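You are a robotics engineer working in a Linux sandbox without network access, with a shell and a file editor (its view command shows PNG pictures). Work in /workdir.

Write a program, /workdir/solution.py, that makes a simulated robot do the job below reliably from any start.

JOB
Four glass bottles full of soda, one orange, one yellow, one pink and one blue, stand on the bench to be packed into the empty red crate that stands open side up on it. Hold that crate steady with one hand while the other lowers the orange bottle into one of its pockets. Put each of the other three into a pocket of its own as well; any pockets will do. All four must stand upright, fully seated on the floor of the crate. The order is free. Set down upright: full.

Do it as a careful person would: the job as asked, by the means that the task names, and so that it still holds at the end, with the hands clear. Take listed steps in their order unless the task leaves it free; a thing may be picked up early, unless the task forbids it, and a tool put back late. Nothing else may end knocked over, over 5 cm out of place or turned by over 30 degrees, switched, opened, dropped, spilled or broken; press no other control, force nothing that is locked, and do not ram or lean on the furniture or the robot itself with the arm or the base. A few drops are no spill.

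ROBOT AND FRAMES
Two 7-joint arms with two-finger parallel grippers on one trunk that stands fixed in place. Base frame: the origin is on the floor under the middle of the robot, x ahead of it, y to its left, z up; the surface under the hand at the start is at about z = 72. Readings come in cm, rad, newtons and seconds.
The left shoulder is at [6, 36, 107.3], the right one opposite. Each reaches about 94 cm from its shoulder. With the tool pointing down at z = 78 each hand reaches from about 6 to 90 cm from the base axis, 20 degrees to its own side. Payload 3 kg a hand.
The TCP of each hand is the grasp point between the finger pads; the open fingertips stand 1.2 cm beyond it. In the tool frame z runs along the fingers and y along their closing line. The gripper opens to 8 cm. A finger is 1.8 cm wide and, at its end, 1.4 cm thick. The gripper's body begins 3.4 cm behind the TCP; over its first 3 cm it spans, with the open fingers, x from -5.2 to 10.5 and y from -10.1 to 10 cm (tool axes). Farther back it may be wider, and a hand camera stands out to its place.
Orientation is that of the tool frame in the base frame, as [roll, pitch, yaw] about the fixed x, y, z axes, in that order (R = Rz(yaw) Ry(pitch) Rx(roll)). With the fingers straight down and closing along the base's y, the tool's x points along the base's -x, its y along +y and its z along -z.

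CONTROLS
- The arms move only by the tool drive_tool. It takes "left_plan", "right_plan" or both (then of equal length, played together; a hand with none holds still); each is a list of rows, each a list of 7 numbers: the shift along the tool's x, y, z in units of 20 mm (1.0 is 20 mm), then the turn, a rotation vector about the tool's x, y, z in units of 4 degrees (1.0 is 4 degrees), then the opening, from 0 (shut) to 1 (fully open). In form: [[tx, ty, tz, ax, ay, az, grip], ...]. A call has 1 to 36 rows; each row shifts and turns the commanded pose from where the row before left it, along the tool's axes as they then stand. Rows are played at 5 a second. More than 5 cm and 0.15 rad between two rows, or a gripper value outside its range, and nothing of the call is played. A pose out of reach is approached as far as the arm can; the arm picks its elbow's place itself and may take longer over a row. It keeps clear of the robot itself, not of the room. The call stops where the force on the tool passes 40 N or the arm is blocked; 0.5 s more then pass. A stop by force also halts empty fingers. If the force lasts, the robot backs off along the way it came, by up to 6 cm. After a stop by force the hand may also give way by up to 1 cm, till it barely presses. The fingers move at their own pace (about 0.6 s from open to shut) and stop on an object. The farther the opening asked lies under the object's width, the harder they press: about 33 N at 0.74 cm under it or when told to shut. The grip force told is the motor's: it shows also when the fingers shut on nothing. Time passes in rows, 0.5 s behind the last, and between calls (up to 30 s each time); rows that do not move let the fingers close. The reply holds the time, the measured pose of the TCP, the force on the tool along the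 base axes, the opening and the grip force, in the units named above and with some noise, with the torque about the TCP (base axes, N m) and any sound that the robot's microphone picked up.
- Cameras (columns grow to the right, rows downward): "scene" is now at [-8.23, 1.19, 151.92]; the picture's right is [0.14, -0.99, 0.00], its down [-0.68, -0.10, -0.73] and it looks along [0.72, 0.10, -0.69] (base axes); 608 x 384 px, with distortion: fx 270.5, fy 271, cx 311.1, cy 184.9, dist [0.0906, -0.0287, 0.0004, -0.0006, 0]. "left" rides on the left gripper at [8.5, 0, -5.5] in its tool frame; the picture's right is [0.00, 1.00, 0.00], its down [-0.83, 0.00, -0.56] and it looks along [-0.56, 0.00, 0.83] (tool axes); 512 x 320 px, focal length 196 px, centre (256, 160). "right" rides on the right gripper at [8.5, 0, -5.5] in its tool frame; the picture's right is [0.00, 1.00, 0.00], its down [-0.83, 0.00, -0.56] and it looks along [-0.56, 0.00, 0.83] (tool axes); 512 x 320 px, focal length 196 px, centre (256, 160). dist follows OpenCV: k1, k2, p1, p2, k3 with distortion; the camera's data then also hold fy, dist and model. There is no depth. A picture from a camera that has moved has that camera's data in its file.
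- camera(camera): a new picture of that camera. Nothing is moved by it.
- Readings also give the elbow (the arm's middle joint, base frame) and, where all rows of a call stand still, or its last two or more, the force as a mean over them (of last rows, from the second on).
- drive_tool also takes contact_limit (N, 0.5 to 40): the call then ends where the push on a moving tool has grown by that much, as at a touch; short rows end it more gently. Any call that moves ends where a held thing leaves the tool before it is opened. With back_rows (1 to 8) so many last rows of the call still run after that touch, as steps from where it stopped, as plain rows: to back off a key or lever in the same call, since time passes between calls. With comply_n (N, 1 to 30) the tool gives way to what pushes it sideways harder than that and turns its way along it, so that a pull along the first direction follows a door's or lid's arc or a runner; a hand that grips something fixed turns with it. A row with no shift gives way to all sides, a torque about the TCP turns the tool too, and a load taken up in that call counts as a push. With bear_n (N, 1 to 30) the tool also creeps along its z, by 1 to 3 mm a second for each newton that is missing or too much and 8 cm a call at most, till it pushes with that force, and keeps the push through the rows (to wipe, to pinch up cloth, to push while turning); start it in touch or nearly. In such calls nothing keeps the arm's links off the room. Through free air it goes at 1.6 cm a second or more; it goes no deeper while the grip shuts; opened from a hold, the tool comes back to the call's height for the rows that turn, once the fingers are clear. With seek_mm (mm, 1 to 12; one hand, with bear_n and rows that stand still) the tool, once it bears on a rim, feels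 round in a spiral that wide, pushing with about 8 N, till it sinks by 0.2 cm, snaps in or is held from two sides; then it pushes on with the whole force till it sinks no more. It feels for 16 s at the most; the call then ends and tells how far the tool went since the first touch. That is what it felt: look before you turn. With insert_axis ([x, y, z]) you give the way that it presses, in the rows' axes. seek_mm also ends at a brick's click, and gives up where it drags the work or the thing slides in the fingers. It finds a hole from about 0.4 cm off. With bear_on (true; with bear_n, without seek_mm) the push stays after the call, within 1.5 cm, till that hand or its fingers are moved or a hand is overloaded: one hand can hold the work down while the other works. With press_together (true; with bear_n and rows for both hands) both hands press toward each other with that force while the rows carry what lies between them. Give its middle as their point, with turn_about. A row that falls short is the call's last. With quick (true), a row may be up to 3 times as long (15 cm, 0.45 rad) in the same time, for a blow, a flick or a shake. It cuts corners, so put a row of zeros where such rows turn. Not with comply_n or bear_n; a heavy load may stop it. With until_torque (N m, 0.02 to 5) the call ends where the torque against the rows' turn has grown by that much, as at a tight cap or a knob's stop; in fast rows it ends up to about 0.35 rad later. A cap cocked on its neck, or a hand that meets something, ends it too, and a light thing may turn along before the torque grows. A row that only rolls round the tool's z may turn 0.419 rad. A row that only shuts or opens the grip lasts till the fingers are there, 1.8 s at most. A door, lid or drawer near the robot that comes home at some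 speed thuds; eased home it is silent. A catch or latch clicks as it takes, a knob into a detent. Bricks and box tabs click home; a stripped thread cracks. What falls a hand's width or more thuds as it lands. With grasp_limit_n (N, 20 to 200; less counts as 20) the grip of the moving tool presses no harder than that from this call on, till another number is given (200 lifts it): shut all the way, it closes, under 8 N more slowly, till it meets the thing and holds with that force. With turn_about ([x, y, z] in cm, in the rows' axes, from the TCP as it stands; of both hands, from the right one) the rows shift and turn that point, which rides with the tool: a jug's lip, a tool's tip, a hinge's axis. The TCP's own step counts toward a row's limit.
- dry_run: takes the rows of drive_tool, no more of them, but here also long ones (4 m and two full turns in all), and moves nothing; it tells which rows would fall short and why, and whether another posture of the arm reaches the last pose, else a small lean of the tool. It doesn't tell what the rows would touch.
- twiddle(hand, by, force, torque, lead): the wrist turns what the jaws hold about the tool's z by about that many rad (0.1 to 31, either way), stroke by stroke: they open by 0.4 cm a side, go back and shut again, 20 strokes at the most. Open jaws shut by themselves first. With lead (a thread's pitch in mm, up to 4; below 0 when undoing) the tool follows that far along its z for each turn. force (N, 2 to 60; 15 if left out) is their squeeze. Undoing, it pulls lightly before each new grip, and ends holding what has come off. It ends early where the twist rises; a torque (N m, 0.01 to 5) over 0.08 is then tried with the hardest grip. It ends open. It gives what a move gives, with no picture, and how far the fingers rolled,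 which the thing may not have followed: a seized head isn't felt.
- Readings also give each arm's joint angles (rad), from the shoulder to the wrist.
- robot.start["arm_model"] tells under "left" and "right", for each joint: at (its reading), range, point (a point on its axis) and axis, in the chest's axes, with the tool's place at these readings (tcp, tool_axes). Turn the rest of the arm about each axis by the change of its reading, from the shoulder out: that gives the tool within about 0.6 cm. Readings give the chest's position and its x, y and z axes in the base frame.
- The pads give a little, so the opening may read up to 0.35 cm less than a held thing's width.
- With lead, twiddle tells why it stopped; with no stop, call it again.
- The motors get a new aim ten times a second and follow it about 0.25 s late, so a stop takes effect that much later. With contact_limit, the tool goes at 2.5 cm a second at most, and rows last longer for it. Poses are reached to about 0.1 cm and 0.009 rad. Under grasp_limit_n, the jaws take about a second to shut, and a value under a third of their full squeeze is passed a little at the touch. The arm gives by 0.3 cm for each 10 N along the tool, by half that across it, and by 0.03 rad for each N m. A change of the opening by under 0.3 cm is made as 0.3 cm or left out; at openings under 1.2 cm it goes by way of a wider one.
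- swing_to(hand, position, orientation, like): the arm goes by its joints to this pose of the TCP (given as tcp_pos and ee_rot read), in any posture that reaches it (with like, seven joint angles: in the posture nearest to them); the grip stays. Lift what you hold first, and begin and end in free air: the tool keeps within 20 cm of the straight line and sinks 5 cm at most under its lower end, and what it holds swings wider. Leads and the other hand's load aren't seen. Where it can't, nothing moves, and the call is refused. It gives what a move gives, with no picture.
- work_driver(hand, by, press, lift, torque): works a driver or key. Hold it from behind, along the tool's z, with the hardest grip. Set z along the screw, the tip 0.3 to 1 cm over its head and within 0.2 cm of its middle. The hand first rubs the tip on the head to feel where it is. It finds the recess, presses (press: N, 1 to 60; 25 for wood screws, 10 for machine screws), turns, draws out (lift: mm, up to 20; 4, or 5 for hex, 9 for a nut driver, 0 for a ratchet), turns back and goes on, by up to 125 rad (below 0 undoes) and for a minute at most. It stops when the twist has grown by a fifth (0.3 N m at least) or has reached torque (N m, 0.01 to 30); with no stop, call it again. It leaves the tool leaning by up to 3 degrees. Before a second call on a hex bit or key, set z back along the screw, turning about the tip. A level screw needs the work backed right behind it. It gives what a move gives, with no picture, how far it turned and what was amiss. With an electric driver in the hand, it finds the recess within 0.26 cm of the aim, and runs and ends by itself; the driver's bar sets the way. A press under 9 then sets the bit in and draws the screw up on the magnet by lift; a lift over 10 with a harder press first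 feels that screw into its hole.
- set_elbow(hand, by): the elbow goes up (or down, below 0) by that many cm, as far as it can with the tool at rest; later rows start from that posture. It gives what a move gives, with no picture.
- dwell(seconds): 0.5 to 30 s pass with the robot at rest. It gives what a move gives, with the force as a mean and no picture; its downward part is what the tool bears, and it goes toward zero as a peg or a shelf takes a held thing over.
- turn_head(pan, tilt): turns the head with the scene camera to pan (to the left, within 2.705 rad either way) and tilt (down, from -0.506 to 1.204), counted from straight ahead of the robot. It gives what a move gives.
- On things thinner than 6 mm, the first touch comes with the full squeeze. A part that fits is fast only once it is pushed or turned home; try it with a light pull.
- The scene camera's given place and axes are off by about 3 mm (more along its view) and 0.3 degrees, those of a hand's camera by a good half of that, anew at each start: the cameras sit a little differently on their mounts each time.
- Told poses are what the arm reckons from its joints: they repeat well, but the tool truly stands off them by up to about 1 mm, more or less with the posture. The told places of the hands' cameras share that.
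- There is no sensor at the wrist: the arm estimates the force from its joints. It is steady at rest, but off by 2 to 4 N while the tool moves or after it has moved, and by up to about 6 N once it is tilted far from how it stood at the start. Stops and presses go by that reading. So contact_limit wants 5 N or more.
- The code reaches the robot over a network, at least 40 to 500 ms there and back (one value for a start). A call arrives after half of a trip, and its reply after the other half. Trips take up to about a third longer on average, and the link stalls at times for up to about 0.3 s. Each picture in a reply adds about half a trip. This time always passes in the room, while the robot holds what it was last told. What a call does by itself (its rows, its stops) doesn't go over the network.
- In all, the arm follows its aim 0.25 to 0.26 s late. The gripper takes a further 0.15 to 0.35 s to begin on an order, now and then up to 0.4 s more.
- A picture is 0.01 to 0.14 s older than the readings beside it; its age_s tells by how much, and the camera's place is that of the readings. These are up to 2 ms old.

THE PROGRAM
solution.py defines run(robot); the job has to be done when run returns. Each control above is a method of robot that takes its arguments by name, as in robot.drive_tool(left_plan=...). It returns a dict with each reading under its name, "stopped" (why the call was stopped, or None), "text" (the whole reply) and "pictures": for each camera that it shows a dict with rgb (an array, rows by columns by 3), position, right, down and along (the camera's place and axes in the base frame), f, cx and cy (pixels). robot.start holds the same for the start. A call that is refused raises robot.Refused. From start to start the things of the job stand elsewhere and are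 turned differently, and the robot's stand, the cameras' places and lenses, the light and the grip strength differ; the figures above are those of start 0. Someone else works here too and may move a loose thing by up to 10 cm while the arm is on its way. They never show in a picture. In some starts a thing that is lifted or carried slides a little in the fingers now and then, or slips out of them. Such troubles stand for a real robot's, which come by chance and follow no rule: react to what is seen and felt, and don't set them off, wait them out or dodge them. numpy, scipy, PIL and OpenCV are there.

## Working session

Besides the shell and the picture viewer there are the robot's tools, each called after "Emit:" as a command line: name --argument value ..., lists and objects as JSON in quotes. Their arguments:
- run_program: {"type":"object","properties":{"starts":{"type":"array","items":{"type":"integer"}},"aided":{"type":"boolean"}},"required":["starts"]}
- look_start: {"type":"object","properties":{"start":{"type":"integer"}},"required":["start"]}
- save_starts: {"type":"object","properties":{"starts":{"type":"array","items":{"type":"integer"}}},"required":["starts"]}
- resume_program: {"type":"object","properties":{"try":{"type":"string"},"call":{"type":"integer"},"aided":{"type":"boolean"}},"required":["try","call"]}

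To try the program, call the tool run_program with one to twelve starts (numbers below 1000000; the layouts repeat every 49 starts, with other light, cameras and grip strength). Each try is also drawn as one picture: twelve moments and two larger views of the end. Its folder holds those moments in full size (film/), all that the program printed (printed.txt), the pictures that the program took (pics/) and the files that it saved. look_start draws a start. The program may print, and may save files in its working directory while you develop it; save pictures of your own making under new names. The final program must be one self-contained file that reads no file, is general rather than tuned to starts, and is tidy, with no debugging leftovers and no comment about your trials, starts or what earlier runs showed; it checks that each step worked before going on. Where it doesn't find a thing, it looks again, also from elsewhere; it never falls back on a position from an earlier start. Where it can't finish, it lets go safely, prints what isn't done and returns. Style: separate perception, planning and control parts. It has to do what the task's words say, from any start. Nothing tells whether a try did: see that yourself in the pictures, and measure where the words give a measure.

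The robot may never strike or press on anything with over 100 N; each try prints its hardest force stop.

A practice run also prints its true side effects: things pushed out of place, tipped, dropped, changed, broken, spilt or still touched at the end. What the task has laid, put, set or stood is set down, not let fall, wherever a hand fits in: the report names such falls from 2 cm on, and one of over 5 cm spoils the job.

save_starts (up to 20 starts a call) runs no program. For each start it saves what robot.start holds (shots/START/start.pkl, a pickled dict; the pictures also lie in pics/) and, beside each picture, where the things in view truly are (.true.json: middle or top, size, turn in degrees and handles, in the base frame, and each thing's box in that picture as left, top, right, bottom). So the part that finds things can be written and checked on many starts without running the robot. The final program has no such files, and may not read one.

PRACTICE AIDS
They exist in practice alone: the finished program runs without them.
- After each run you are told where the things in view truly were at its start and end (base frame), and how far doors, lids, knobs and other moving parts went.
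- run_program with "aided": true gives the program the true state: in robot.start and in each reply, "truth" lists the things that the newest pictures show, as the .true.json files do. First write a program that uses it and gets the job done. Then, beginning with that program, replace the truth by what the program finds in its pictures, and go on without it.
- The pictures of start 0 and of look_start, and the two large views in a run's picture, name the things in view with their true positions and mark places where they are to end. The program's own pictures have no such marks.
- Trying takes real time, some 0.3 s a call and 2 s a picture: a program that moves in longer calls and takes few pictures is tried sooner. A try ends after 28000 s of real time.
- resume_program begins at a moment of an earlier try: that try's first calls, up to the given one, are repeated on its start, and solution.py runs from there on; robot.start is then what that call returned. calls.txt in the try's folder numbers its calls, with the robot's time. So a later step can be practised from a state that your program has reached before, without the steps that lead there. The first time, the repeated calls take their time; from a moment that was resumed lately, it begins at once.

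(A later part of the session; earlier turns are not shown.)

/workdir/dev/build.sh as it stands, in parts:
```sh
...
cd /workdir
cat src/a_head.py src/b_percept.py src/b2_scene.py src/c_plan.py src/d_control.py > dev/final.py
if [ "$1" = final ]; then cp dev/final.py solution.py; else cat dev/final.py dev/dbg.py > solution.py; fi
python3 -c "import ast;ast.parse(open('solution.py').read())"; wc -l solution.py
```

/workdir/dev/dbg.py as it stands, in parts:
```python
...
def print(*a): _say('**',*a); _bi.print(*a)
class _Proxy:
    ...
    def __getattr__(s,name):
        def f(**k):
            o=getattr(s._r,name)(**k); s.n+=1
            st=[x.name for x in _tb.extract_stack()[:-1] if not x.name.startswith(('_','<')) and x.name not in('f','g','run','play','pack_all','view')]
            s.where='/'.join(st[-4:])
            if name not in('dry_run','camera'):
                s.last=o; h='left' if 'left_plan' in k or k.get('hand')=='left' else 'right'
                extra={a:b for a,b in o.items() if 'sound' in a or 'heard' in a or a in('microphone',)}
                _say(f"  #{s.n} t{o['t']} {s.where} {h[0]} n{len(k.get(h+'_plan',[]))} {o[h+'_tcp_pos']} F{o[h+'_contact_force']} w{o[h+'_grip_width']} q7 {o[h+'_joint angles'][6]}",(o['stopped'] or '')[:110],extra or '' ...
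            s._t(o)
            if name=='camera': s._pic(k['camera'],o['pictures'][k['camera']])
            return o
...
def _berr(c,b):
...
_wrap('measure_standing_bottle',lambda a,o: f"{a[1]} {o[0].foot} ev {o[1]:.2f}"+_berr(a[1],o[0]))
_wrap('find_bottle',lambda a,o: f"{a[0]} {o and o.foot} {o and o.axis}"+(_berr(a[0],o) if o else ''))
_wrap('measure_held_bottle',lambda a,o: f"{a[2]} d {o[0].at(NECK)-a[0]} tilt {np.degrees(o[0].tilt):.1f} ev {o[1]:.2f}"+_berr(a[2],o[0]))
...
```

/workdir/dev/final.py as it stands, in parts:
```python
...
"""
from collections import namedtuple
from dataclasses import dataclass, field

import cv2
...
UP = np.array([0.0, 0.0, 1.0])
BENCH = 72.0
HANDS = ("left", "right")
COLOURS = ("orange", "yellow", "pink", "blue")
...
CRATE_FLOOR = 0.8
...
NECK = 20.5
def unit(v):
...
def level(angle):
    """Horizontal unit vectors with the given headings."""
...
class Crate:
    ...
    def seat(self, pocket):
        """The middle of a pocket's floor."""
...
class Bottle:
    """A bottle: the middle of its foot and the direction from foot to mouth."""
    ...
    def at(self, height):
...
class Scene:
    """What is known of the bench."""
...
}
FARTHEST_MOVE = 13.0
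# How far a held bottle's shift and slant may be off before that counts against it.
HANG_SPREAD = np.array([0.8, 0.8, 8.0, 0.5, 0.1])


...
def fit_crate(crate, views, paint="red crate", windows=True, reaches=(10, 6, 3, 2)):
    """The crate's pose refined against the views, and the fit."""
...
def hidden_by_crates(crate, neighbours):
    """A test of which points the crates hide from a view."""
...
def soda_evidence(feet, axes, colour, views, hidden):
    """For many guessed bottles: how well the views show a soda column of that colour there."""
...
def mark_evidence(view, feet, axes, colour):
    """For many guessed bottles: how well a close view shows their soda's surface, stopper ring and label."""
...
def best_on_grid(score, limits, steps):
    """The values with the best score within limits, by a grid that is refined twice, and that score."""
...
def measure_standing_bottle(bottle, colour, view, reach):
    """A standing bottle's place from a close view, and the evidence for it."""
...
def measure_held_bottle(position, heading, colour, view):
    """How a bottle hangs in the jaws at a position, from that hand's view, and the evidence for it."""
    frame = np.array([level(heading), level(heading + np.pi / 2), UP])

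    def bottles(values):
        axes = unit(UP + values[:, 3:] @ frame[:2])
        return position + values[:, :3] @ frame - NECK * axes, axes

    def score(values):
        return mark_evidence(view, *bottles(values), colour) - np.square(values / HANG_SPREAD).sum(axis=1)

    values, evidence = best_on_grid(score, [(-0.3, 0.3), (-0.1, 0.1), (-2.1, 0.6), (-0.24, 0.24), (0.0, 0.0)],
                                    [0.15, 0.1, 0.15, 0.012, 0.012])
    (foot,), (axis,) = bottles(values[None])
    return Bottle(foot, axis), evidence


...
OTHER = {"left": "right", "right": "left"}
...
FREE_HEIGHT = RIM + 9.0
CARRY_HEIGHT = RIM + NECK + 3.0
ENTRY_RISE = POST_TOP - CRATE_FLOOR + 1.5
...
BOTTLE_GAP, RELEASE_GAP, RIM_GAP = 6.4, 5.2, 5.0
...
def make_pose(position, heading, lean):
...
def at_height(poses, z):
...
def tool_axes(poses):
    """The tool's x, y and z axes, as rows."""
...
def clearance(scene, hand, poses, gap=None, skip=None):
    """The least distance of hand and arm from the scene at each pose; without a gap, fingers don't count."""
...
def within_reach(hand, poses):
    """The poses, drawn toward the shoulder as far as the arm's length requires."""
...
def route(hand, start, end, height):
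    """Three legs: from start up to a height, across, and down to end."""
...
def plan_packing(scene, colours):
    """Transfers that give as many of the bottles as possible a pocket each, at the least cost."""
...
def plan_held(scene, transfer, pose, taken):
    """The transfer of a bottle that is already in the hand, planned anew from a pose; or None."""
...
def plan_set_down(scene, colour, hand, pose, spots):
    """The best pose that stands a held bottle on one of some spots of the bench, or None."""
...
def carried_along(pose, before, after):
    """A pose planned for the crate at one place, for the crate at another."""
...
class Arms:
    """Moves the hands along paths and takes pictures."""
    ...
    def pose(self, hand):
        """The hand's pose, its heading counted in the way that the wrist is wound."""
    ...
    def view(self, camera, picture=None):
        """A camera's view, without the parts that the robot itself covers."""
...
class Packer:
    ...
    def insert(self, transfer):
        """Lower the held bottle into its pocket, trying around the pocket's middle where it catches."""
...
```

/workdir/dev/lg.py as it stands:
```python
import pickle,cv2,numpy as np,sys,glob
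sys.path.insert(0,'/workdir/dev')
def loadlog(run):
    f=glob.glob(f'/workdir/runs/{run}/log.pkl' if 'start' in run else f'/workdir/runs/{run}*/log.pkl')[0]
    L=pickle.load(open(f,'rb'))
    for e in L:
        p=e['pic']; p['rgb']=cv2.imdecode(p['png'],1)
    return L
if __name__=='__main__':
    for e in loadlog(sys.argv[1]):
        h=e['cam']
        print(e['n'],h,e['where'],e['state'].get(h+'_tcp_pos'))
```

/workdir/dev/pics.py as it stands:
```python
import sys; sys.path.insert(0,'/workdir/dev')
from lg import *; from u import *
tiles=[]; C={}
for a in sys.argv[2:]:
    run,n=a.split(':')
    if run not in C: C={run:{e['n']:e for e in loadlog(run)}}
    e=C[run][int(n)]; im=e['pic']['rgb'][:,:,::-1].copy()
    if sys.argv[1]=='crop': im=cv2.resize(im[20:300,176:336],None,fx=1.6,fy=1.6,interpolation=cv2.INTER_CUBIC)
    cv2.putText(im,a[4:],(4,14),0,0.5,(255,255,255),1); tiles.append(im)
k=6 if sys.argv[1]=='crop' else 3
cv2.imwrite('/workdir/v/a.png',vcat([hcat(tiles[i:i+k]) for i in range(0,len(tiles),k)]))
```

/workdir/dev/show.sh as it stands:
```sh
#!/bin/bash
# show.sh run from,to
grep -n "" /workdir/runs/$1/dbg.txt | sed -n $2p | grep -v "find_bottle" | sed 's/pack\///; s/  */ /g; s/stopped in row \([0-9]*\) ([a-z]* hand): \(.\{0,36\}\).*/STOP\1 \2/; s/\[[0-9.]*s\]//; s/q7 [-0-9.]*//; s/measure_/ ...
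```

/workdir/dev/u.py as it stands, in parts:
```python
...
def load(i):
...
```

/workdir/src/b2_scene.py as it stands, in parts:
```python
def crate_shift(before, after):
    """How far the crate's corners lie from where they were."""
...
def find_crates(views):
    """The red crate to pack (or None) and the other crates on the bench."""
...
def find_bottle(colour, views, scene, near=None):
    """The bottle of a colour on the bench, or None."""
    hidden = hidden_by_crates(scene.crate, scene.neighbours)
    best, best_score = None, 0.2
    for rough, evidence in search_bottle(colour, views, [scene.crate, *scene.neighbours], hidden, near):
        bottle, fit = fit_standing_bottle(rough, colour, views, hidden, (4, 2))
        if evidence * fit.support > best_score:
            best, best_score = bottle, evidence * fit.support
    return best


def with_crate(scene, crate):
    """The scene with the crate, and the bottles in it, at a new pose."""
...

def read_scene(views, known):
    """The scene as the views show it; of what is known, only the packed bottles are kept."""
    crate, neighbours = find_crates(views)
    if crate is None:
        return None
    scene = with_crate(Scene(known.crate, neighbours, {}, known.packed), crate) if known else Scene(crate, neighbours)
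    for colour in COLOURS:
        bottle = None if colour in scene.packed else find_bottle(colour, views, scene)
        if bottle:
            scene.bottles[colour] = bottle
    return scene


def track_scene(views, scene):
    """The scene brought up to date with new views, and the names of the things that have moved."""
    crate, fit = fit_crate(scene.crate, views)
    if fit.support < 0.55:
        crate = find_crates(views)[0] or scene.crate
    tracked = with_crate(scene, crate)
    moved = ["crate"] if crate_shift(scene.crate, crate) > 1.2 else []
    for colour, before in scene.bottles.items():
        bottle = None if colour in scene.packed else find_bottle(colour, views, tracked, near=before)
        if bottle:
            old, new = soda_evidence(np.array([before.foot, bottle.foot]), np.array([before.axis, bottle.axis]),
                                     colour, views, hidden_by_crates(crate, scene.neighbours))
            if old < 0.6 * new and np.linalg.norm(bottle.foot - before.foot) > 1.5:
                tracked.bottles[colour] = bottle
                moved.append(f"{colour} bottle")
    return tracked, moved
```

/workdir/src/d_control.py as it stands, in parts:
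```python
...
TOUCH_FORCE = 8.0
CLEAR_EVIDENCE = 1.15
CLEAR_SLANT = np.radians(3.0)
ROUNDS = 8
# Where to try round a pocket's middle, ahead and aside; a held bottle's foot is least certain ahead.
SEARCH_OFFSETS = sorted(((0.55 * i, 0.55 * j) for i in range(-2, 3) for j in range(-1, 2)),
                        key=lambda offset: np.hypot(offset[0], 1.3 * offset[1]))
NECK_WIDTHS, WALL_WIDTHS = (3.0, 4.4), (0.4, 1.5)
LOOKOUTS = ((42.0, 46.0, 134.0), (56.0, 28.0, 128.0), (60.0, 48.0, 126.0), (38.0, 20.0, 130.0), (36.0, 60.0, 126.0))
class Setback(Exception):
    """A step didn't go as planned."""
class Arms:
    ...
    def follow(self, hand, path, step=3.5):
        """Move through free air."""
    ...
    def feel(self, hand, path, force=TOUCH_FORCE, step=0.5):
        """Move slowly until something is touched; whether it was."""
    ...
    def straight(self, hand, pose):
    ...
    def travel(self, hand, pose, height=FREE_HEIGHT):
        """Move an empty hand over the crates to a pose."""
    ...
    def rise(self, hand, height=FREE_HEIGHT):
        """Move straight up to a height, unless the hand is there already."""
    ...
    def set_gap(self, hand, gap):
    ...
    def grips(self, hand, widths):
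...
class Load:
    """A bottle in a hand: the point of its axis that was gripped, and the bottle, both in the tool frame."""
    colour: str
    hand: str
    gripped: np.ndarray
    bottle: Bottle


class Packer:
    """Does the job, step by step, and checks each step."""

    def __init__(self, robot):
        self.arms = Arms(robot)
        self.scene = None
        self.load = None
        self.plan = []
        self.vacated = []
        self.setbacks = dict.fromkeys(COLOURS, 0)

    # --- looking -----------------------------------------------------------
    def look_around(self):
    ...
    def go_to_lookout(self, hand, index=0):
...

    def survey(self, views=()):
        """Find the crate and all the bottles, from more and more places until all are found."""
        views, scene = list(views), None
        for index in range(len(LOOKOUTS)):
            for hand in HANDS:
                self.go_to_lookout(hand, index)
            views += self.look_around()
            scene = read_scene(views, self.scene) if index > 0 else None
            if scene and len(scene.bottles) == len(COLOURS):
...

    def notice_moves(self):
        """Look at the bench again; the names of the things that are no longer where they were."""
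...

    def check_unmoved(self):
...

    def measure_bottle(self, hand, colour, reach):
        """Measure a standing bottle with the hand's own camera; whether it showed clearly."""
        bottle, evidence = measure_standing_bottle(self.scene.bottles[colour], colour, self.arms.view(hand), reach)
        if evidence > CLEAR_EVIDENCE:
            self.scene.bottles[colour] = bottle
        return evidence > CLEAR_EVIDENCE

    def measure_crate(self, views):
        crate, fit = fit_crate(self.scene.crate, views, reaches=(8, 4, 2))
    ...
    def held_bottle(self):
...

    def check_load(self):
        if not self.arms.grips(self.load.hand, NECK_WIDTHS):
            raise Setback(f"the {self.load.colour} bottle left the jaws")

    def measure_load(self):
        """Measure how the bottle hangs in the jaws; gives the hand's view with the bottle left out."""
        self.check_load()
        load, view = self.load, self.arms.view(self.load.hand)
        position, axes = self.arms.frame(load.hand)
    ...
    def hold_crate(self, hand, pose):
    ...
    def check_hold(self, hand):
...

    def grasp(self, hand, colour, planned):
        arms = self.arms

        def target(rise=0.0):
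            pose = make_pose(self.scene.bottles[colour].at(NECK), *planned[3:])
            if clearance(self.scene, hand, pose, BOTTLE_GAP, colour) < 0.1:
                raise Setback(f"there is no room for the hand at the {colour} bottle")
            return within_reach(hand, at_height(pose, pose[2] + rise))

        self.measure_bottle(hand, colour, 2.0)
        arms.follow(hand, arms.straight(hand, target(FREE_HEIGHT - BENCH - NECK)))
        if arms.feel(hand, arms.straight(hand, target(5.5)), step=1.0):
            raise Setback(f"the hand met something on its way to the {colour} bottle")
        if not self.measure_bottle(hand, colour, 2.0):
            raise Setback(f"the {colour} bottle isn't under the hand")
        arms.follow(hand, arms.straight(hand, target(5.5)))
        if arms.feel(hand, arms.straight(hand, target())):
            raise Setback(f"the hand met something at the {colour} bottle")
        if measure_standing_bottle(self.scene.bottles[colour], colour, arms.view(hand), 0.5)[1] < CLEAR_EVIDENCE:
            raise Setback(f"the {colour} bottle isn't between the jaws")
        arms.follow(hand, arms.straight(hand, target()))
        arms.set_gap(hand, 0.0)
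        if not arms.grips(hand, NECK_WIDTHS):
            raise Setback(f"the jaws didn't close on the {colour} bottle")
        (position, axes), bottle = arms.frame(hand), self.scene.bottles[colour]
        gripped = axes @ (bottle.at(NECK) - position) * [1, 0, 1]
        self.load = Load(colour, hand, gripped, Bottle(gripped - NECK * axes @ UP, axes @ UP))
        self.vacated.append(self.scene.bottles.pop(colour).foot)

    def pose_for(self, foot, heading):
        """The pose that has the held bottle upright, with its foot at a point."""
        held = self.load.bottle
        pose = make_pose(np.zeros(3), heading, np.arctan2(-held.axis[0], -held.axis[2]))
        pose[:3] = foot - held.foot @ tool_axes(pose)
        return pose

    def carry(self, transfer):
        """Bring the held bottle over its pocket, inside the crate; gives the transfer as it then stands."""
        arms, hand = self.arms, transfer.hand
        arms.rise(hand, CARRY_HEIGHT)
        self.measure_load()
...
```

View /workdir/v/a.png

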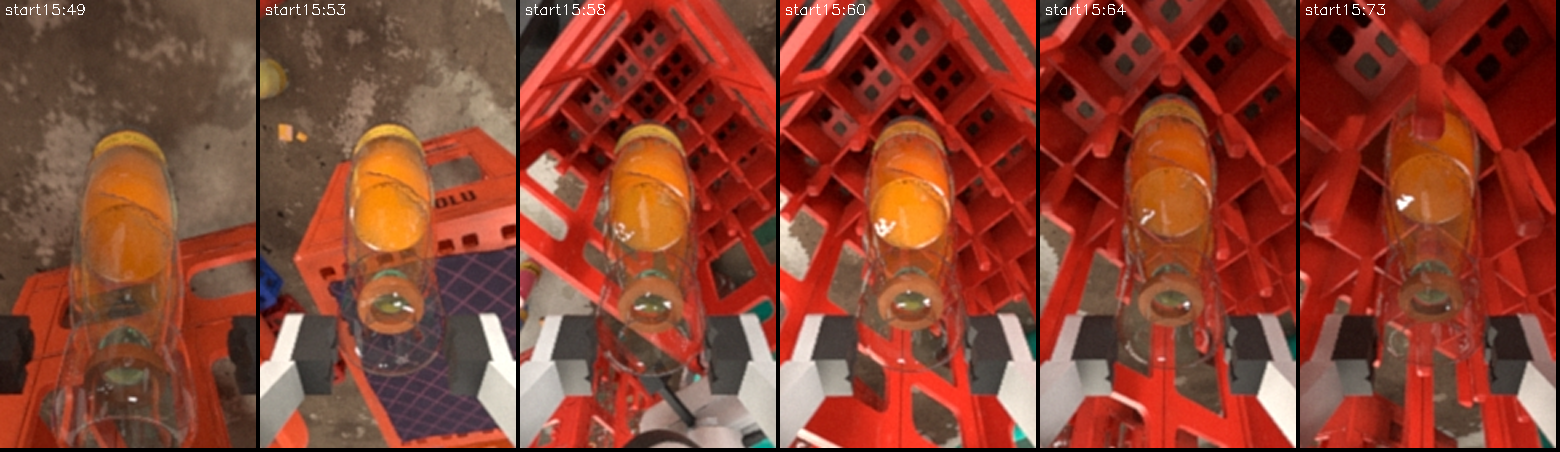

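```bash
cd /workdir && cat > dev/t20.py <<'E'
import sys,types,pickle,time; sys.path.insert(0,'/workdir/dev')
from u import *
exec(open('/workdir/dev/final.py').read())
np.set_printoptions(precision=2,suppress=True,linewidth=200)
def mh(position, heading, colour, view, slant=0.24):
    frame = np.array([level(heading), level(heading + np.pi / 2), UP])
    def bottles(values):
        axes = unit(UP + values[:, 3:] @ frame[:2])
        return position + values[:, :3] @ frame - NECK * axes, axes
    def score(values):
        return mark_evidence(view, *bottles(values), colour) - np.square(values / HANG_SPREAD).sum(axis=1)
    values, evidence = best_on_grid(score, [(-0.3, 0.3), (-0.1, 0.1), (-3.6, 0.6), (-slant, slant), (0.0, 0.0)],[0.15, 0.1, 0.15, 0.012, 0.012])
    return values, evidence
D=pickle.load(open('/workdir/dev/held.pkl','rb')); R=[]
for e in D:
    p=dict(e['pic']); p['rgb']=cv2.imdecode(p['png'],1)
    A=Arms(types.SimpleNamespace(start=e['state'])); v=A.view(e['cam'],p); pose=A.pose(e['cam'])
    t=time.time(); val,ev=mh(pose[:3],pose[3],e['colour'],v); t=time.time()-t
    val0,ev0=mh(pose[:3],pose[3],e['colour'],v,0.024)
    tz=e['truth'] and e['truth']['centre'][2]+9.1-pose[2]
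    R.append((e['run'],e['n'],val,ev,val0,ev0,tz))
    if val[2]<-1.35 or abs(val[2]-e['d'][2])>0.5 or ev<1.15 or abs(val[3])>0.05: print(e['run'][4:],e['n'],e['colour'][0],e['where'].split('/')[-2],'old',e['d'][2],'new',val[[0,2]],f'{np.degrees(val[3]):.1f} {ev:.2f} | upright',val0[[0,2]],f'{ev0:.2f}',tz and f'true {tz:.2f}')
print(t); pickle.dump(R,open('/tmp/R.pkl','wb'))
E
export OMP_NUM_THREADS=1 OPENBLAS_NUM_THREADS=1; timeout 570 python3 dev/t20.py
```

```text
start1 61 y carry old 0.07 new [-0.04  0.26] -2.9 2.00 | upright [0.07 0.04] 1.98 true -0.06
start11 141 b carry old -0.11 new [-0.04 -0.15] 3.3 1.97 | upright [-0.04  0.52] 1.71 true -0.15
start11 148 b lower_onto old 0.26 new [ 0.07 -0.11] 0.3 1.11 | upright [ 0.07 -0.11] 1.11 true -0.20
start12 129 p lower_onto old -1.2 new [-0.   -0.41] -5.2 1.41 | upright [ 0.04 -1.24] 1.45 true -0.81
start6 48 o lower_onto old -0.08 new [ 0.07 -0.11] 1.2 1.09 | upright [ 0.07 -0.11] 1.09 true -0.25
start6 145 b lower_onto old -0.6 new [-0.04 -0.64] 0.9 1.03 | upright [-0.04 -0.64] 1.03 true -0.38
start8 162 b lower_onto old -0.34 new [-0.07 -0.34] 0.7 0.88 | upright [-0.07 -0.34] 0.88 true -0.00
start13 124 p lower_onto old 0.0 new [-0.07 -0.  ] -3.8 1.17 | upright [ 0.   -0.68] 1.09 None
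start13 129 p lower_onto old -0.97 new [ 0.04 -0.98] -0.2 1.07 | upright [ 0.04 -0.98] 1.07 None
start14 74 y carry old -0.64 new [ 0.07 -0.68] 2.9 2.35 | upright [ 0.04 -0.71] 2.31 None
start14 79 y carry old -0.71 new [ 0.07 -0.71] 3.1 2.40 | upright [ 0.07 -0.71] 2.36 None
start14 110 p carry old -0.49 new [ 0.15 -0.53] 4.1 2.30 | upright [0.04 0.07] 1.79 None
start15 53 o carry old -2.32 new [ 0.11 -2.7 ] 0.3 1.79 | upright [ 0.11 -2.7 ] 1.79 None
start15 58 o carry old -2.32 new [ 0.11 -2.78] 0.7 1.68 | upright [ 0.11 -2.78] 1.68 None
start15 60 o carry old -1.61 new [ 0.07 -2.93] 0.3 1.86 | upright [ 0.07 -2.93] 1.86 None
start15 64 o lower_onto old -1.8 new [ 0.07 -2.74] 2.6 1.71 | upright [ 0.04 -2.78] 1.70 None
start15 68 o lower_onto old -1.69 new [ 0.07 -2.81] 1.7 1.80 | upright [ 0.07 -2.81] 1.80 None
start15 73 o lower_onto old -2.03 new [ 0.04 -2.85] 1.5 1.11 | upright [ 0.04 -2.85] 1.11 None
start15 78 o lower_onto old -1.88 new [ 0.04 -2.93] 0.3 1.03 | upright [ 0.04 -2.93] 1.03 None
start15 83 o lower_onto old -2.1 new [ 0.   -2.96] 0.5 1.14 | upright [ 0.   -2.96] 1.14 None
start15 88 o lower_onto old -2.03 new [ 0.04 -2.96] -1.5 1.04 | upright [ 0.04 -2.96] 1.04 None
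start15 93 o lower_onto old -1.91 new [ 0.04 -2.96] -1.0 1.17 | upright [ 0.04 -2.96] 1.17 None
start15 98 o lower_onto old -2.03 new [ 0.11 -1.99] -2.2 1.07 | upright [ 0.11 -1.99] 1.07 None
start15 103 o lower_onto old -2.1 new [ 0.07 -2.89] 3.3 1.03 | upright [ 0.15 -2.03] 1.04 None
start15 108 o lower_onto old -2.03 new [ 0.11 -3.04] -2.8 1.10 | upright [ 0.11 -3.08] 1.05 None
start15 113 o lower_onto old -2.06 new [ 0.07 -2.85] 4.1 1.14 | upright [ 0.07 -1.99] 1.07 None
start15 118 o lower_onto old -1.84 new [ 0.04 -3.11] -2.9 1.03 | upright [ 0.04 -3.11] 1.03 None
start15 123 o lower_onto old -2.14 new [ 0.11 -3.11] -3.3 1.11 | upright [ 0.04 -3.15] 1.04 None
start15 128 o lower_onto old -1.95 new [ 0.04 -3.  ] 4.8 1.08 | upright [ 0.07 -2.06] 1.08 None
start15 133 o lower_onto old -2.1 new [-0.04 -3.11] 4.0 1.11 | upright [ 0.04 -2.06] 1.04 None
start15 189 p put_back old -0.71 new [ 0.04 -0.71] 3.4 1.79 | upright [-0.07 -0.68] 1.74 None
start15 289 b carry old -0.26 new [ 0.   -0.26] 5.3 1.75 | upright [-0.11 -0.  ] 1.53 None
start15 292 b lower_onto old -0.53 new [ 0.04 -0.53] 7.2 1.45 | upright [-0.19  0.52] 1.12 None
start15 304 b lower_onto old 0.56 new [-0.07  0.52] -4.0 1.24 | upright [ 0.04 -0.56] 1.23 None
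start15 452 p put_back old 0.19 new [0.   0.11] 4.1 1.58 | upright [-0.19  0.11] 1.36 None
start19 38 o carry old -2.03 new [ 0.07 -3.15] 1.5 2.10 | upright [ 0.07 -3.15] 2.10 None
start19 43 o carry old -2.06 new [ 0.04 -3.45] -2.6 2.02 | upright [ 0.07 -3.41] 2.01 None
start19 45 o carry old -2.03 new [-0.15 -3.38] 4.5 2.05 | upright [-0.15 -3.11] 1.76 None
start19 48 o lower_onto old -2.06 new [-0.22 -3.23] 8.6 1.80 | upright [-0.07 -1.88] 1.17 None
start19 52 o lower_onto old -2.25 new [-0.22 -3.23] 8.8 1.79 | upright [-0.07 -2.14] 1.21 None
start19 56 o lower_onto old -1.76 new [-0.22 -3.19] 8.3 1.86 | upright [-0.11 -2.21] 1.17 None
start19 116 y lower_onto old -0.83 new [ 0.04 -0.26] -1.0 1.39 | upright [ 0.04 -0.26] 1.39 None
start19 175 b carry old -0.97 new [ 0.04 -1.01] 2.9 2.22 | upright [ 0.04 -0.64] 2.01 None
start20 37 o carry old -0.15 new [ 0.07 -0.11] 2.9 1.75 | upright [-0. -0.] 1.60 None
start20 42 o carry old 0.0 new [ 0.15 -0.  ] 3.3 1.79 | upright [-0.04  0.11] 1.59 None
start20 49 o lower_onto old -0.19 new [ 0.11 -0.19] -1.5 0.95 | upright [ 0.11 -0.19] 0.95 None
start20 112 p carry old 0.19 new [0.07 0.26] -3.6 1.67 | upright [-0.    0.15] 1.65 None
start22 284 p lower_onto old 0.19 new [0.07 0.22] -2.9 1.55 | upright [0.15 0.26] 1.52 None
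start23 48 o lower_onto old -0.3 new [-0.07 -0.26] 1.5 0.96 | upright [-0.07 -0.26] 0.96 None
0.6356728076934814
```

```bash
cd /workdir && cat > dev/t21.py <<'E'
import re,sys,glob,numpy as np
np.set_printoptions(precision=2,suppress=True,linewidth=200)
R={}
for pat in sys.argv[1:]:
  for d in glob.glob(f'/workdir/runs/{pat}*'):
    try: L=open(d+'/dbg.txt').read().split('\n')
    except Exception: continue
    z=0;w=''
    for l in L:
        m=re.match(r'\s+#\d+ t\S+ (\S+) . n\d+ \[.*?, ([\d.]+)\] F',l)
        if m: w,z=m[1],float(m[2])
        m=re.search(r'measure_standing_bottle (\w+) \[(.*?)\] ev (-?[\d.]+)',l)
        if m:
            crate=float(m[2].split()[2])>72.4
            R.setdefault((crate,5*round(z/5)),[]).append((float(m[3]),m[1],d.split('start')[-1]))
for k in sorted(R):
    v=sorted(R[k]); print(k,len(v),np.percentile([x[0] for x in v],[0,5,25,50,100]),v[:5])
E
python3 dev/t21.py 008 009
```

```text
(False, 90) 59 [0.79 1.31 1.44 1.58 2.32] [(0.79, 'yellow', '17'), (1.17, 'orange', '24'), (1.29, 'orange', '15'), (1.31, 'blue', '15'), (1.31, 'pink', '15')]
(False, 95) 26 [1.16 1.32 1.46 1.56 2.05] [(1.16, 'yellow', '17'), (1.32, 'blue', '15'), (1.32, 'orange', '6'), (1.32, 'pink', '15'), (1.33, 'blue', '13')]
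(False, 100) 92 [1.25 1.43 1.64 1.83 2.37] [(1.25, 'yellow', '17'), (1.31, 'orange', '22'), (1.33, 'orange', '15'), (1.34, 'yellow', '11'), (1.36, 'orange', '6')]
(False, 105) 20 [0.74 0.97 1.06 1.23 1.66] [(0.74, 'orange', '22'), (0.98, 'orange', '11'), (1.02, 'orange', '6'), (1.04, 'orange', '24'), (1.05, 'orange', '15')]
(False, 115) 72 [0.87 1.03 1.22 1.36 1.97] [(0.87, 'pink', '13'), (1.01, 'pink', '15'), (1.02, 'pink', '12'), (1.02, 'pink', '15'), (1.03, 'pink', '15')]
(True, 115) 74 [0.7  0.92 1.1  1.25 1.73] [(0.7, 'orange', '9'), (0.77, 'orange', '23'), (0.92, 'blue', '13'), (0.92, 'pink', '20'), (0.92, 'yellow', '20')]
```

```bash
cd /workdir && dev/show.sh 009_start17 62,76; grep -n "standing_bottle yellow" runs/009_start17/dbg.txt | cut -c1-100; python3 -c "
import sys; sys.path.insert(0,'dev')
from u import *
print(load(17)[1]['yellow']['centre'])"; python3 dev/pics.py crop $(grep "standing_bottle yellow" runs/009_start17/dbg.txt | head -6 | sed 's/ *>\([0-9]*\) .*/009_start17:\1/')
```

```text
62: #55 t115.5 go_to_lookout/follow r n17 [42.14, -45.95, 133.98] F[0.8, -0.9, 0.7] w5.21  
63: #56 t116.7 set_gap l n1 [41.94, 45.98, 134.11] F[0.2, 1.7, 0.0] w6.44  
64: #57 t120.1 travel/follow l n14 [69.05, 39.98, 115.9] F[-0.2, 0.9, -0.4] w6.44  
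65: #58 t120.9 travel/follow l n1 [69.03, 40.0, 116.03] F[0.0, 0.6, -0.7] w6.44  
66: >61 fit_crate 68.62 2.61 -90.4 sup 0.83 sp [0.06 0.05] 
70: >62 standing yellow [69.15 40.54 72. ] ev 1.17 
71: #63 t123.1 grasp/follow l n1 [69.1, 40.53, 116.02] F[-0.2, 0.4, -2.2] w6.44  
72: #64 t130.9 grasp/feel l n19 [69.12, 40.61, 98.08] F[0.9, -0.1, 0.7] w6.44  
73: >65 standing yellow [69.15 40.61 72. ] ev 1.25 
74: #66 t134.2 grasp/feel l n12 [69.16, 40.61, 92.48] F[0.4, -0.2, 0.6] w6.44  
75: >67 standing yellow [69.45 40.59 72. ] ev 0.79 
76:** Setback: the yellow bottle isn't between the jaws.
70:   >62 measure_standing_bottle yellow [69.15 40.54 72.  ] ev 1.17 [0.1s]
73:   >65 measure_standing_bottle yellow [69.15 40.61 72.  ] ev 1.25 [0.1s]
75:   >67 measure_standing_bottle yellow [69.45 40.59 72.  ] ev 0.79 [0.0s]
94:   >85 measure_standing_bottle yellow [69.16 40.53 72.  ] ev 1.19 [0.1s]
97:   >88 measure_standing_bottle yellow [69.21 40.73 72.  ] ev 1.55 [0.1s]
100:   >91 measure_standing_bottle yellow [69.26 40.78 72.  ] ev 1.16 [0.0s]
120:   >109 measure_standing_bottle yellow [65.8  13.54 72.8 ] ev 1.19 [0.0s]
[69.3, 40.5, 83.4]
```

View /workdir/v/a.png

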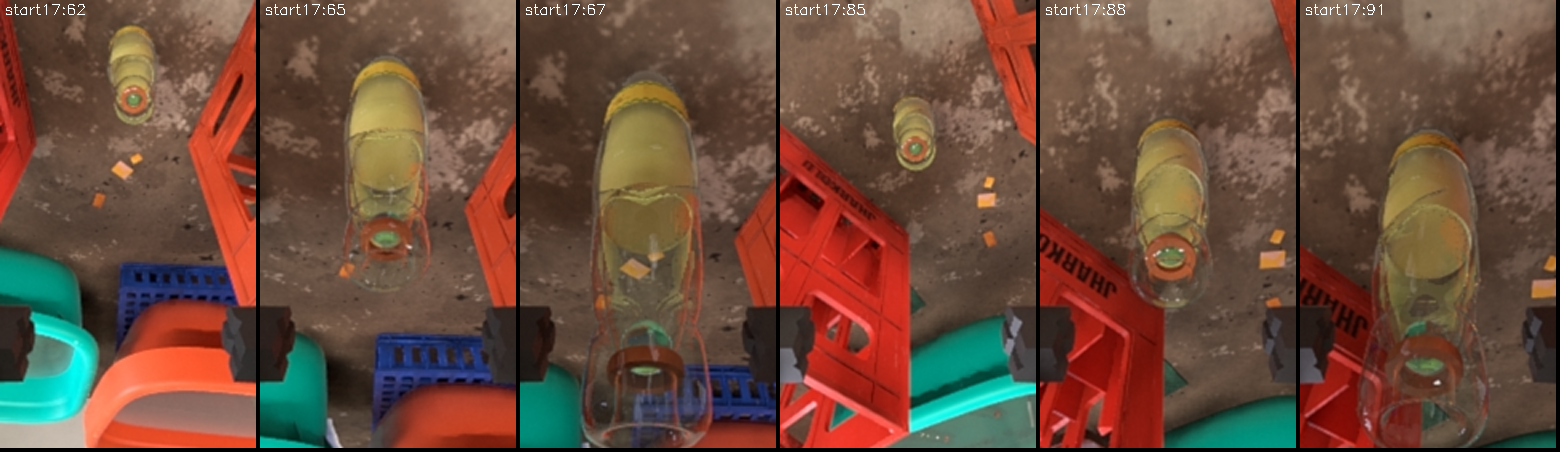

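```bash
cd /workdir && rm -rf src_v2 && cp -r src src_v2 && python3 - <<'E'
import re
def sub(path, old, new, count=1):
    s=open(path).read()
    assert s.count(old)>=1, (path, old)
    assert count!=1 or s.count(old)==1, (path, old, s.count(old))
    open(path,'w').write(s.replace(old,new))
P='src/b_percept.py'; S='src/b2_scene.py'; D='src/d_control.py'; H='src/a_head.py'
sub(P,"(-2.1, 0.6), (-0.24, 0.24)","(-3.6, 0.6), (-0.24, 0.24)")
sub(P,"FARTHEST_MOVE = 13.0\n","FARTHEST_MOVE = 13.0\n# Scores of a bottle in views from afar: worth a closer look, and beyond doubt.\nFAINT_SCORE, CLEAR_SCORE = 0.06, 0.22\n")
sub(S,'''    """The bottle of a colour on the bench, or None."""
    hidden = hidden_by_crates(scene.crate, scene.neighbours)
    best, best_score = None, 0.2
''','''    """The likeliest bottle of a colour on the bench (or None) and its score."""
    hidden = hidden_by_crates(scene.crate, scene.neighbours)
    best, best_score = None, FAINT_SCORE
''')
sub(S,'''            best, best_score = bottle, evidence * fit.support
    return best
''','''            best, best_score = bottle, evidence * fit.support
    return best, best_score
''')
s=open(S).read()
a=s.index('def read_scene'); 
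s=s[:a]+'''def read_scene(views, known):
    """The scene as the views show it (or None), and whether every bottle showed clearly.

    Of what is known, the packed bottles are kept, and the places of those that still stand there.
    """
    crate, neighbours = find_crates(views)
    if crate is None:
        return None, False
    known = known or Scene(crate, neighbours)
    scene, clear = with_crate(Scene(known.crate, neighbours, {}, known.packed), crate), True
    for colour in COLOURS:
        if colour not in scene.packed:
            bottle, score = find_bottle(colour, views, scene)
            before, clear = known.bottles.get(colour), clear and score > CLEAR_SCORE
            if bottle:
                scene.bottles[colour] = before if before and np.linalg.norm(bottle.foot - before.foot) < 1.5 else bottle
    return scene, clear


def track_scene(views, scene):
    """The scene brought up to date with new views, and the names of the things that have moved."""
    crate, fit = fit_crate(scene.crate, views)
    if fit.support < 0.55:
        crate = find_crates(views)[0] or scene.crate
    tracked = with_crate(scene, crate)
    moved = ["crate"] if crate_shift(scene.crate, crate) > 1.2 else []
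    for colour, before in scene.bottles.items():
        bottle, score = (None, 0.0) if colour in scene.packed else find_bottle(colour, views, tracked, near=before)
        if score > CLEAR_SCORE:
            old, new = soda_evidence(np.array([before.foot, bottle.foot]), np.array([before.axis, bottle.axis]),
                                     colour, views, hidden_by_crates(crate, scene.neighbours))
            if old < 0.6 * new and np.linalg.norm(bottle.foot - before.foot) > 1.5:
                tracked.bottles[colour] = bottle
                moved.append(f"{colour} bottle")
    return tracked, moved


'''
open(S,'w').write(s)
sub(H,"from collections import namedtuple\n","from collections import namedtuple\nfrom contextlib import suppress\n")
sub(D,'''CLEAR_EVIDENCE = 1.15
CLEAR_SLANT = np.radians(3.0)
ROUNDS = 8
''','''# Evidence of a bottle in a close view: that it is there, and enough to measure it by.
FAINT_EVIDENCE, CLEAR_EVIDENCE = 0.65, 1.1
CLEAR_SLANT = np.radians(3.0)
LOOK_RISE = 5.5
LIFT_CHECKS = (BENCH + NECK + 5.0, BENCH + NECK + 20.0, CARRY_HEIGHT)
# How far a bottle may slide down and still be held well, and how far before it leaves the pads.
SAFE_SLIDE, LONGEST_SLIDE = 1.6, 3.6
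MOST_SETBACKS = 7
''')
sub(D,'''    gripped: np.ndarray
    bottle: Bottle

''','''    gripped: np.ndarray
    bottle: Bottle

    @property
    def slide(self):
        return float((self.gripped - self.bottle.foot) @ self.bottle.axis - NECK)

''')
sub(D,'''        self.vacated = []
''','''        self.vacated = []
        self.seated = set()
''')
s=open(D).read()
a=s.index('    def survey(self'); b=s.index('    def notice_moves')
s=s[:a]+'''    def survey(self, views):
        """Find the crate and the bottles, from more places while any is in doubt or after setbacks."""
        views, scene = list(views), None
        least = min(2 + max(self.setbacks[colour] for colour in self.waiting()) // 2, len(LOOKOUTS))
        for index in range(len(LOOKOUTS)):
            for hand in HANDS:
                self.go_to_lookout(hand, index)
            views += self.look_around()
            if index + 1 >= least:
                scene, clear = read_scene(views, self.scene)
                if clear:
                    break
        if not scene:
            raise Setback("the empty red crate wasn't found")
        self.scene, self.plan = scene, []

'''+s[b:]
a=s.index('    def measure_bottle(self'); b=s.index('    def measure_crate')
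s=s[:a]+'''    def measure_bottle(self, hand, colour, reach):
        """Measure a standing bottle with the hand's own camera; gives the evidence for it."""
        bottle, evidence = measure_standing_bottle(self.scene.bottles[colour], colour, self.arms.view(hand), reach)
        if evidence > CLEAR_EVIDENCE:
            self.scene.bottles[colour] = bottle
        return evidence

'''+s[b:]
a=s.index('    def grasp(self')
s=s[:a]+'''    def grasp(self, hand, colour, planned):
        arms = self.arms

        def target(rise=0.0):
            pose = make_pose(self.scene.bottles[colour].at(NECK), *planned[3:])
            if clearance(self.scene, hand, pose, BOTTLE_GAP, colour) < 0.1:
                raise Setback(f"there is no room for the hand at the {colour} bottle")
            return within_reach(hand, at_height(pose, pose[2] + rise))

        self.measure_bottle(hand, colour, 2.0)
        arms.follow(hand, arms.straight(hand, target(FREE_HEIGHT - BENCH - NECK)))
        if arms.feel(hand, arms.straight(hand, target(LOOK_RISE)), step=1.0):
            raise Setback(f"the hand met something on its way to the {colour} bottle")
        if self.measure_bottle(hand, colour, 2.5) < CLEAR_EVIDENCE:
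            raise Setback(f"the {colour} bottle isn't under the hand")
        arms.follow(hand, arms.straight(hand, target(LOOK_RISE)))
        if arms.feel(hand, arms.straight(hand, target())):
            raise Setback(f"the hand met something at the {colour} bottle")
        if measure_standing_bottle(self.scene.bottles[colour], colour, arms.view(hand), 0.5)[1] < FAINT_EVIDENCE:
            raise Setback(f"the {colour} bottle isn't between the jaws")
        arms.follow(hand, arms.straight(hand, target()))
        arms.set_gap(hand, 0.0)
        if not arms.grips(hand, NECK_WIDTHS):
            raise Setback(f"the jaws didn't close on the {colour} bottle")
        (position, axes), bottle = arms.frame(hand), self.scene.bottles[colour]
        gripped = axes @ (bottle.at(NECK) - position) * [1, 0, 1]
        self.load = Load(colour, hand, gripped, Bottle(gripped - NECK * axes @ UP, axes @ UP))
        self.vacated.append(self.scene.bottles.pop(colour).foot)

    def lift(self):
        """Lift the held bottle over the crates; if it slides far in the jaws, stand it down for a new grasp."""
        arms, load = self.arms, self.load
        start, foot = arms.pose(load.hand), self.held_bottle().foot
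        for height, step in zip(LIFT_CHECKS, (1.0, 2.5, 2.5)):
            arms.follow(load.hand, arms.straight(load.hand, at_height(start, height)), step)
            self.measure_load()
            if load.slide > SAFE_SLIDE:
                self.set_down(foot, start[3])
                raise Setback(f"the {load.colour} bottle slid in the jaws")

    def pose_for(self, foot, heading):
        """The pose that has the held bottle's foot at a point, and it upright if the hand has room for that."""
        hand, held = self.load.hand, self.load.bottle
        for lean in (np.arctan2(-held.axis[0], -held.axis[2]), self.arms.pose(hand)[4]):
            pose = make_pose(np.zeros(3), heading, lean)
            pose[:3] = foot - held.foot @ tool_axes(pose)
            if clearance(self.scene, hand, at_height(pose, pose[2] - foot[2] + BENCH + CRATE_FLOOR)) > 0.1:
                break
        return pose

    def carry(self, transfer):
        """Bring the lifted bottle over its pocket, inside the crate; gives the transfer as it then stands."""
        arms, hand, planned = self.arms, transfer.hand, self.scene.crate
        if self.notice_moves():
            transfer = plan_held(self.scene, transfer, arms.pose(hand), [other.pocket for other in self.plan])
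            self.plan = []
            if not transfer:
                raise Setback("no pocket can be reached with this grasp")
        else:
            transfer = transfer._replace(seat=carried_along(transfer.seat, planned, self.scene.crate))
        arms.follow(hand, route(hand, arms.pose(hand), transfer.seat, CARRY_HEIGHT)[1], step=2.5)

        def entry():
            return self.pose_for(self.scene.crate.seat(transfer.pocket) + ENTRY_RISE * UP, transfer.seat[3])

        views = [self.measure_load()]
        self.measure_crate(views)
        if arms.feel(hand, arms.straight(hand, entry()), force=1.5 * TOUCH_FORCE, step=1.0):
            raise Setback(f"the {transfer.colour} bottle met something over its pocket")
        self.measure_crate([*views, self.measure_load()])
        arms.follow(hand, arms.straight(hand, entry()))
        return transfer

    def lower_onto(self, foot, heading):
        """Lower the held bottle toward a point until it bears; whether it then stands at that height.

        A bottle that bears a little early may have slid unseen: it counts if it bears there again.
        """
        arms, hand, bore_at = self.arms, self.load.hand, np.inf
        for _ in range(3):
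            touched = (arms.feel(hand, arms.straight(hand, self.pose_for(foot + 1.5 * UP, heading)))
                       or arms.feel(hand, arms.straight(hand, self.pose_for(foot - 1.5 * UP, heading)), step=0.2))
            self.measure_load()
            pose, over = arms.pose(hand), self.held_bottle().foot[2] - foot[2]
            if touched and (over < 0.9 or abs(pose[2] - bore_at) < 0.3):
                return True
            arms.follow(hand, arms.straight(hand, at_height(pose, pose[2] + 1.5)))
            if over > LONGEST_SLIDE:
                break
            bore_at = pose[2] if touched else np.inf
        return False

    def insert(self, transfer):
        """Lower the held bottle into its pocket, trying around the pocket's middle where it catches."""
        arms, hand, heading, crate = self.arms, transfer.hand, transfer.seat[3], self.scene.crate
        for ahead, aside in SEARCH_OFFSETS:
            foot = crate.seat(transfer.pocket) + ahead * level(heading) + aside * level(heading + np.pi / 2)
            arms.follow(hand, arms.straight(hand, at_height(self.pose_for(foot, heading), arms.pose(hand)[2])))
            if self.lower_onto(foot, heading):
                return
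        raise Setback(f"the {transfer.colour} bottle doesn't go into its pocket")

    def let_go(self, hand, height=FREE_HEIGHT):
        """Open the jaws and draw the hand up clear."""
        if self.arms.opening[hand] == 0:
            self.arms.set_gap(hand, RELEASE_GAP)
        if self.load and self.load.hand == hand:
            self.load = None
        self.arms.rise(hand, height)

    def release(self, transfer):
        """Leave the bottle in its pocket and look whether it stands there."""
        hand, colour = transfer.hand, transfer.colour
        self.scene.packed[colour] = transfer.pocket
        self.scene = with_crate(self.scene, self.scene.crate)
        self.let_go(hand, transfer.seat[2] + LOOK_RISE)
        if self.measure_bottle(hand, colour, 0.6) > FAINT_EVIDENCE:
            self.seated.add(colour)
            print(f"The {colour} bottle stands in pocket {transfer.pocket}.")
        self.arms.rise(hand)

    def set_down(self, foot, heading):
        """Stand the held bottle on a point of the bench that lies under it."""
        arms, hand = self.arms, self.load.hand
        above = self.pose_for(foot + 4 * UP, heading)
        if arms.pose(hand)[2] > above[2]:
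            arms.follow(hand, arms.straight(hand, above), step=2.5)
        if not self.lower_onto(foot, heading):
            raise Setback("the bottle didn't come to stand on the bench")
        self.let_go(hand)

    def put_back(self):
        """Stand the held bottle on the bench again, where a bottle stood before."""
        arms, hand = self.arms, self.load.hand
        arms.rise(hand, CARRY_HEIGHT)
        self.measure_load()
        self.notice_moves()
        pose = plan_set_down(self.scene, self.load.colour, hand, arms.pose(hand), self.vacated)
        if pose is None:
            raise Setback("no free place for the bottle was found")
        arms.follow(hand, route(hand, arms.pose(hand), pose, CARRY_HEIGHT + self.load.slide)[1], step=2.5)
        self.set_down(pose[:3] - NECK * UP, pose[3])

    # --- the job -----------------------------------------------------------

    def pack(self, transfer):
        arms, hand, colour = self.arms, transfer.hand, transfer.colour
        self.go_to_lookout(OTHER[hand])
        arms.set_gap(hand, BOTTLE_GAP)
        arms.travel(hand, within_reach(hand, at_height(transfer.grasp, FREE_HEIGHT)))
        self.check_unmoved()
        if transfer.hold is not None:
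            self.hold_crate(OTHER[hand], transfer.hold)
        self.grasp(hand, colour, transfer.grasp)
        self.lift()
        transfer = self.carry(transfer)
        if transfer.hold is not None:
            self.check_hold(OTHER[hand])
        try:
            self.insert(transfer)
        except Setback:
            if self.carries():
                raise
            print(f"The {colour} bottle left the jaws over its pocket.")
        self.release(transfer)
        if transfer.hold is not None:
            self.go_to_lookout(hand)
            self.let_go(OTHER[hand])

    def clear_hands(self):
        """Set down what is held, let go and lift both hands."""
        if self.carries():
            self.put_back()
        for hand in HANDS:
            self.let_go(hand)

    def waiting(self):
        """The bottles that are still to be packed."""
        return [colour for colour in COLOURS if colour not in self.scene_packed() and self.setbacks[colour] < MOST_SETBACKS]

    def next_transfer(self):
        if not self.plan:
            found = [colour for colour in self.waiting() if colour in self.scene.bottles]
            self.plan = sorted(plan_packing(self.scene, found), key=lambda t: self.setbacks[t.colour] // 3)
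        if not self.plan:
            raise Setback(f"no way to pack the {self.waiting()[0]} bottle was found")
        return self.plan.pop(0)

    def pack_all(self):
        """Pack bottle after bottle; after a setback, clear the hands and look at the bench anew."""
        views = [self.arms.view(camera, picture) for camera, picture in self.arms.readings["pictures"].items()]
        while at_stake := self.waiting():
            try:
                self.clear_hands()
                self.survey(views)
                while at_stake := self.waiting():
                    transfer = self.next_transfer()
                    at_stake = [transfer.colour]
                    self.pack(transfer)
            except Setback as setback:
                print(f"Setback: {setback}.")
                for colour in at_stake:
                    self.setbacks[colour] += 1
            views = []

    def withdraw(self):
        """End with both hands empty and clear; a bottle that can't go back is rested on what is under it."""
        with suppress(Setback):
            self.clear_hands()
        for hand in HANDS:
            with suppress(Setback):
                if self.carries() and self.load.hand == hand:
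                    self.arms.feel(hand, self.arms.straight(hand, at_height(self.arms.pose(hand), BENCH + NECK - 1)))
                self.let_go(hand)
                self.go_to_lookout(hand)


def run(robot):
    packer = Packer(robot)
    packer.pack_all()
    packer.withdraw()
    left_over = [colour for colour in COLOURS if colour not in packer.seated]
    print(f"Not done: not seen seated in the crate: {', '.join(left_over)}." if left_over else "All four are packed.")
'''
s=s.replace('''    def check_load(self):
        if not self.arms.grips(self.load.hand, NECK_WIDTHS):
            raise Setback(f"the {self.load.colour} bottle left the jaws")

''','''    def carries(self):
        return self.load is not None and self.arms.grips(self.load.hand, NECK_WIDTHS)

''').replace('''        self.check_load()
        load, view''','''        if not self.carries():
            raise Setback(f"the {self.load.colour} bottle left the jaws")
        load, view''').replace('''        return [colour for colour in COLOURS if colour not in self.scene_packed() and self.setbacks[colour] < MOST_SETBACKS]
''','''        packed = self.scene.packed if self.scene else {}
        return [colour for colour in COLOURS if colour not in packed and self.setbacks[colour] < MOST_SETBACKS]
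''')
open(D,'w').write(s)
sub('dev/dbg.py','''f"{a[0]} {o and o.foot} {o and o.axis}"+(_berr(a[0],o) if o else ''))''','''f"{a[0]} {o[0] and o[0].foot} {o[1]:.2f}"+(_berr(a[0],o[0]) if o[0] else ''))''')
sub('dev/dbg.py','''w{o[h+'_grip_width']} q7''','''w{o[h+'_grip_width']} g{o[h+'_grip_force']} q7''')
E
dev/build.sh; awk 'length>120' dev/final.py | head
```

```text
1451 solution.py
    return view.project(centres[:, None] + radius * (np.cos(angle) * np.cross(side, axes[:, None]) + np.sin(angle) * side))
    return 0.5 * soda.mean(axis=1) + sum(weight * edge_evidence(view, circle_pixels(view, feet + z * axes, axes, r, arc))
    centres = np.concatenate([from_tool(poses, on_tool[:, :3]), forearm, link[..., None, :], arm.elbow[..., None, :]], -2)
                pairs.setdefault(pocket, []).append(Transfer(total[best], colour, hand, pocket, grasps[best], seat, None))
    costs = pose_cost(scene, hand, poses, RELEASE_GAP, colour) + crowding(room, 1.0) + 0.15 * np.abs(poses[:, 3] - pose[3])
```

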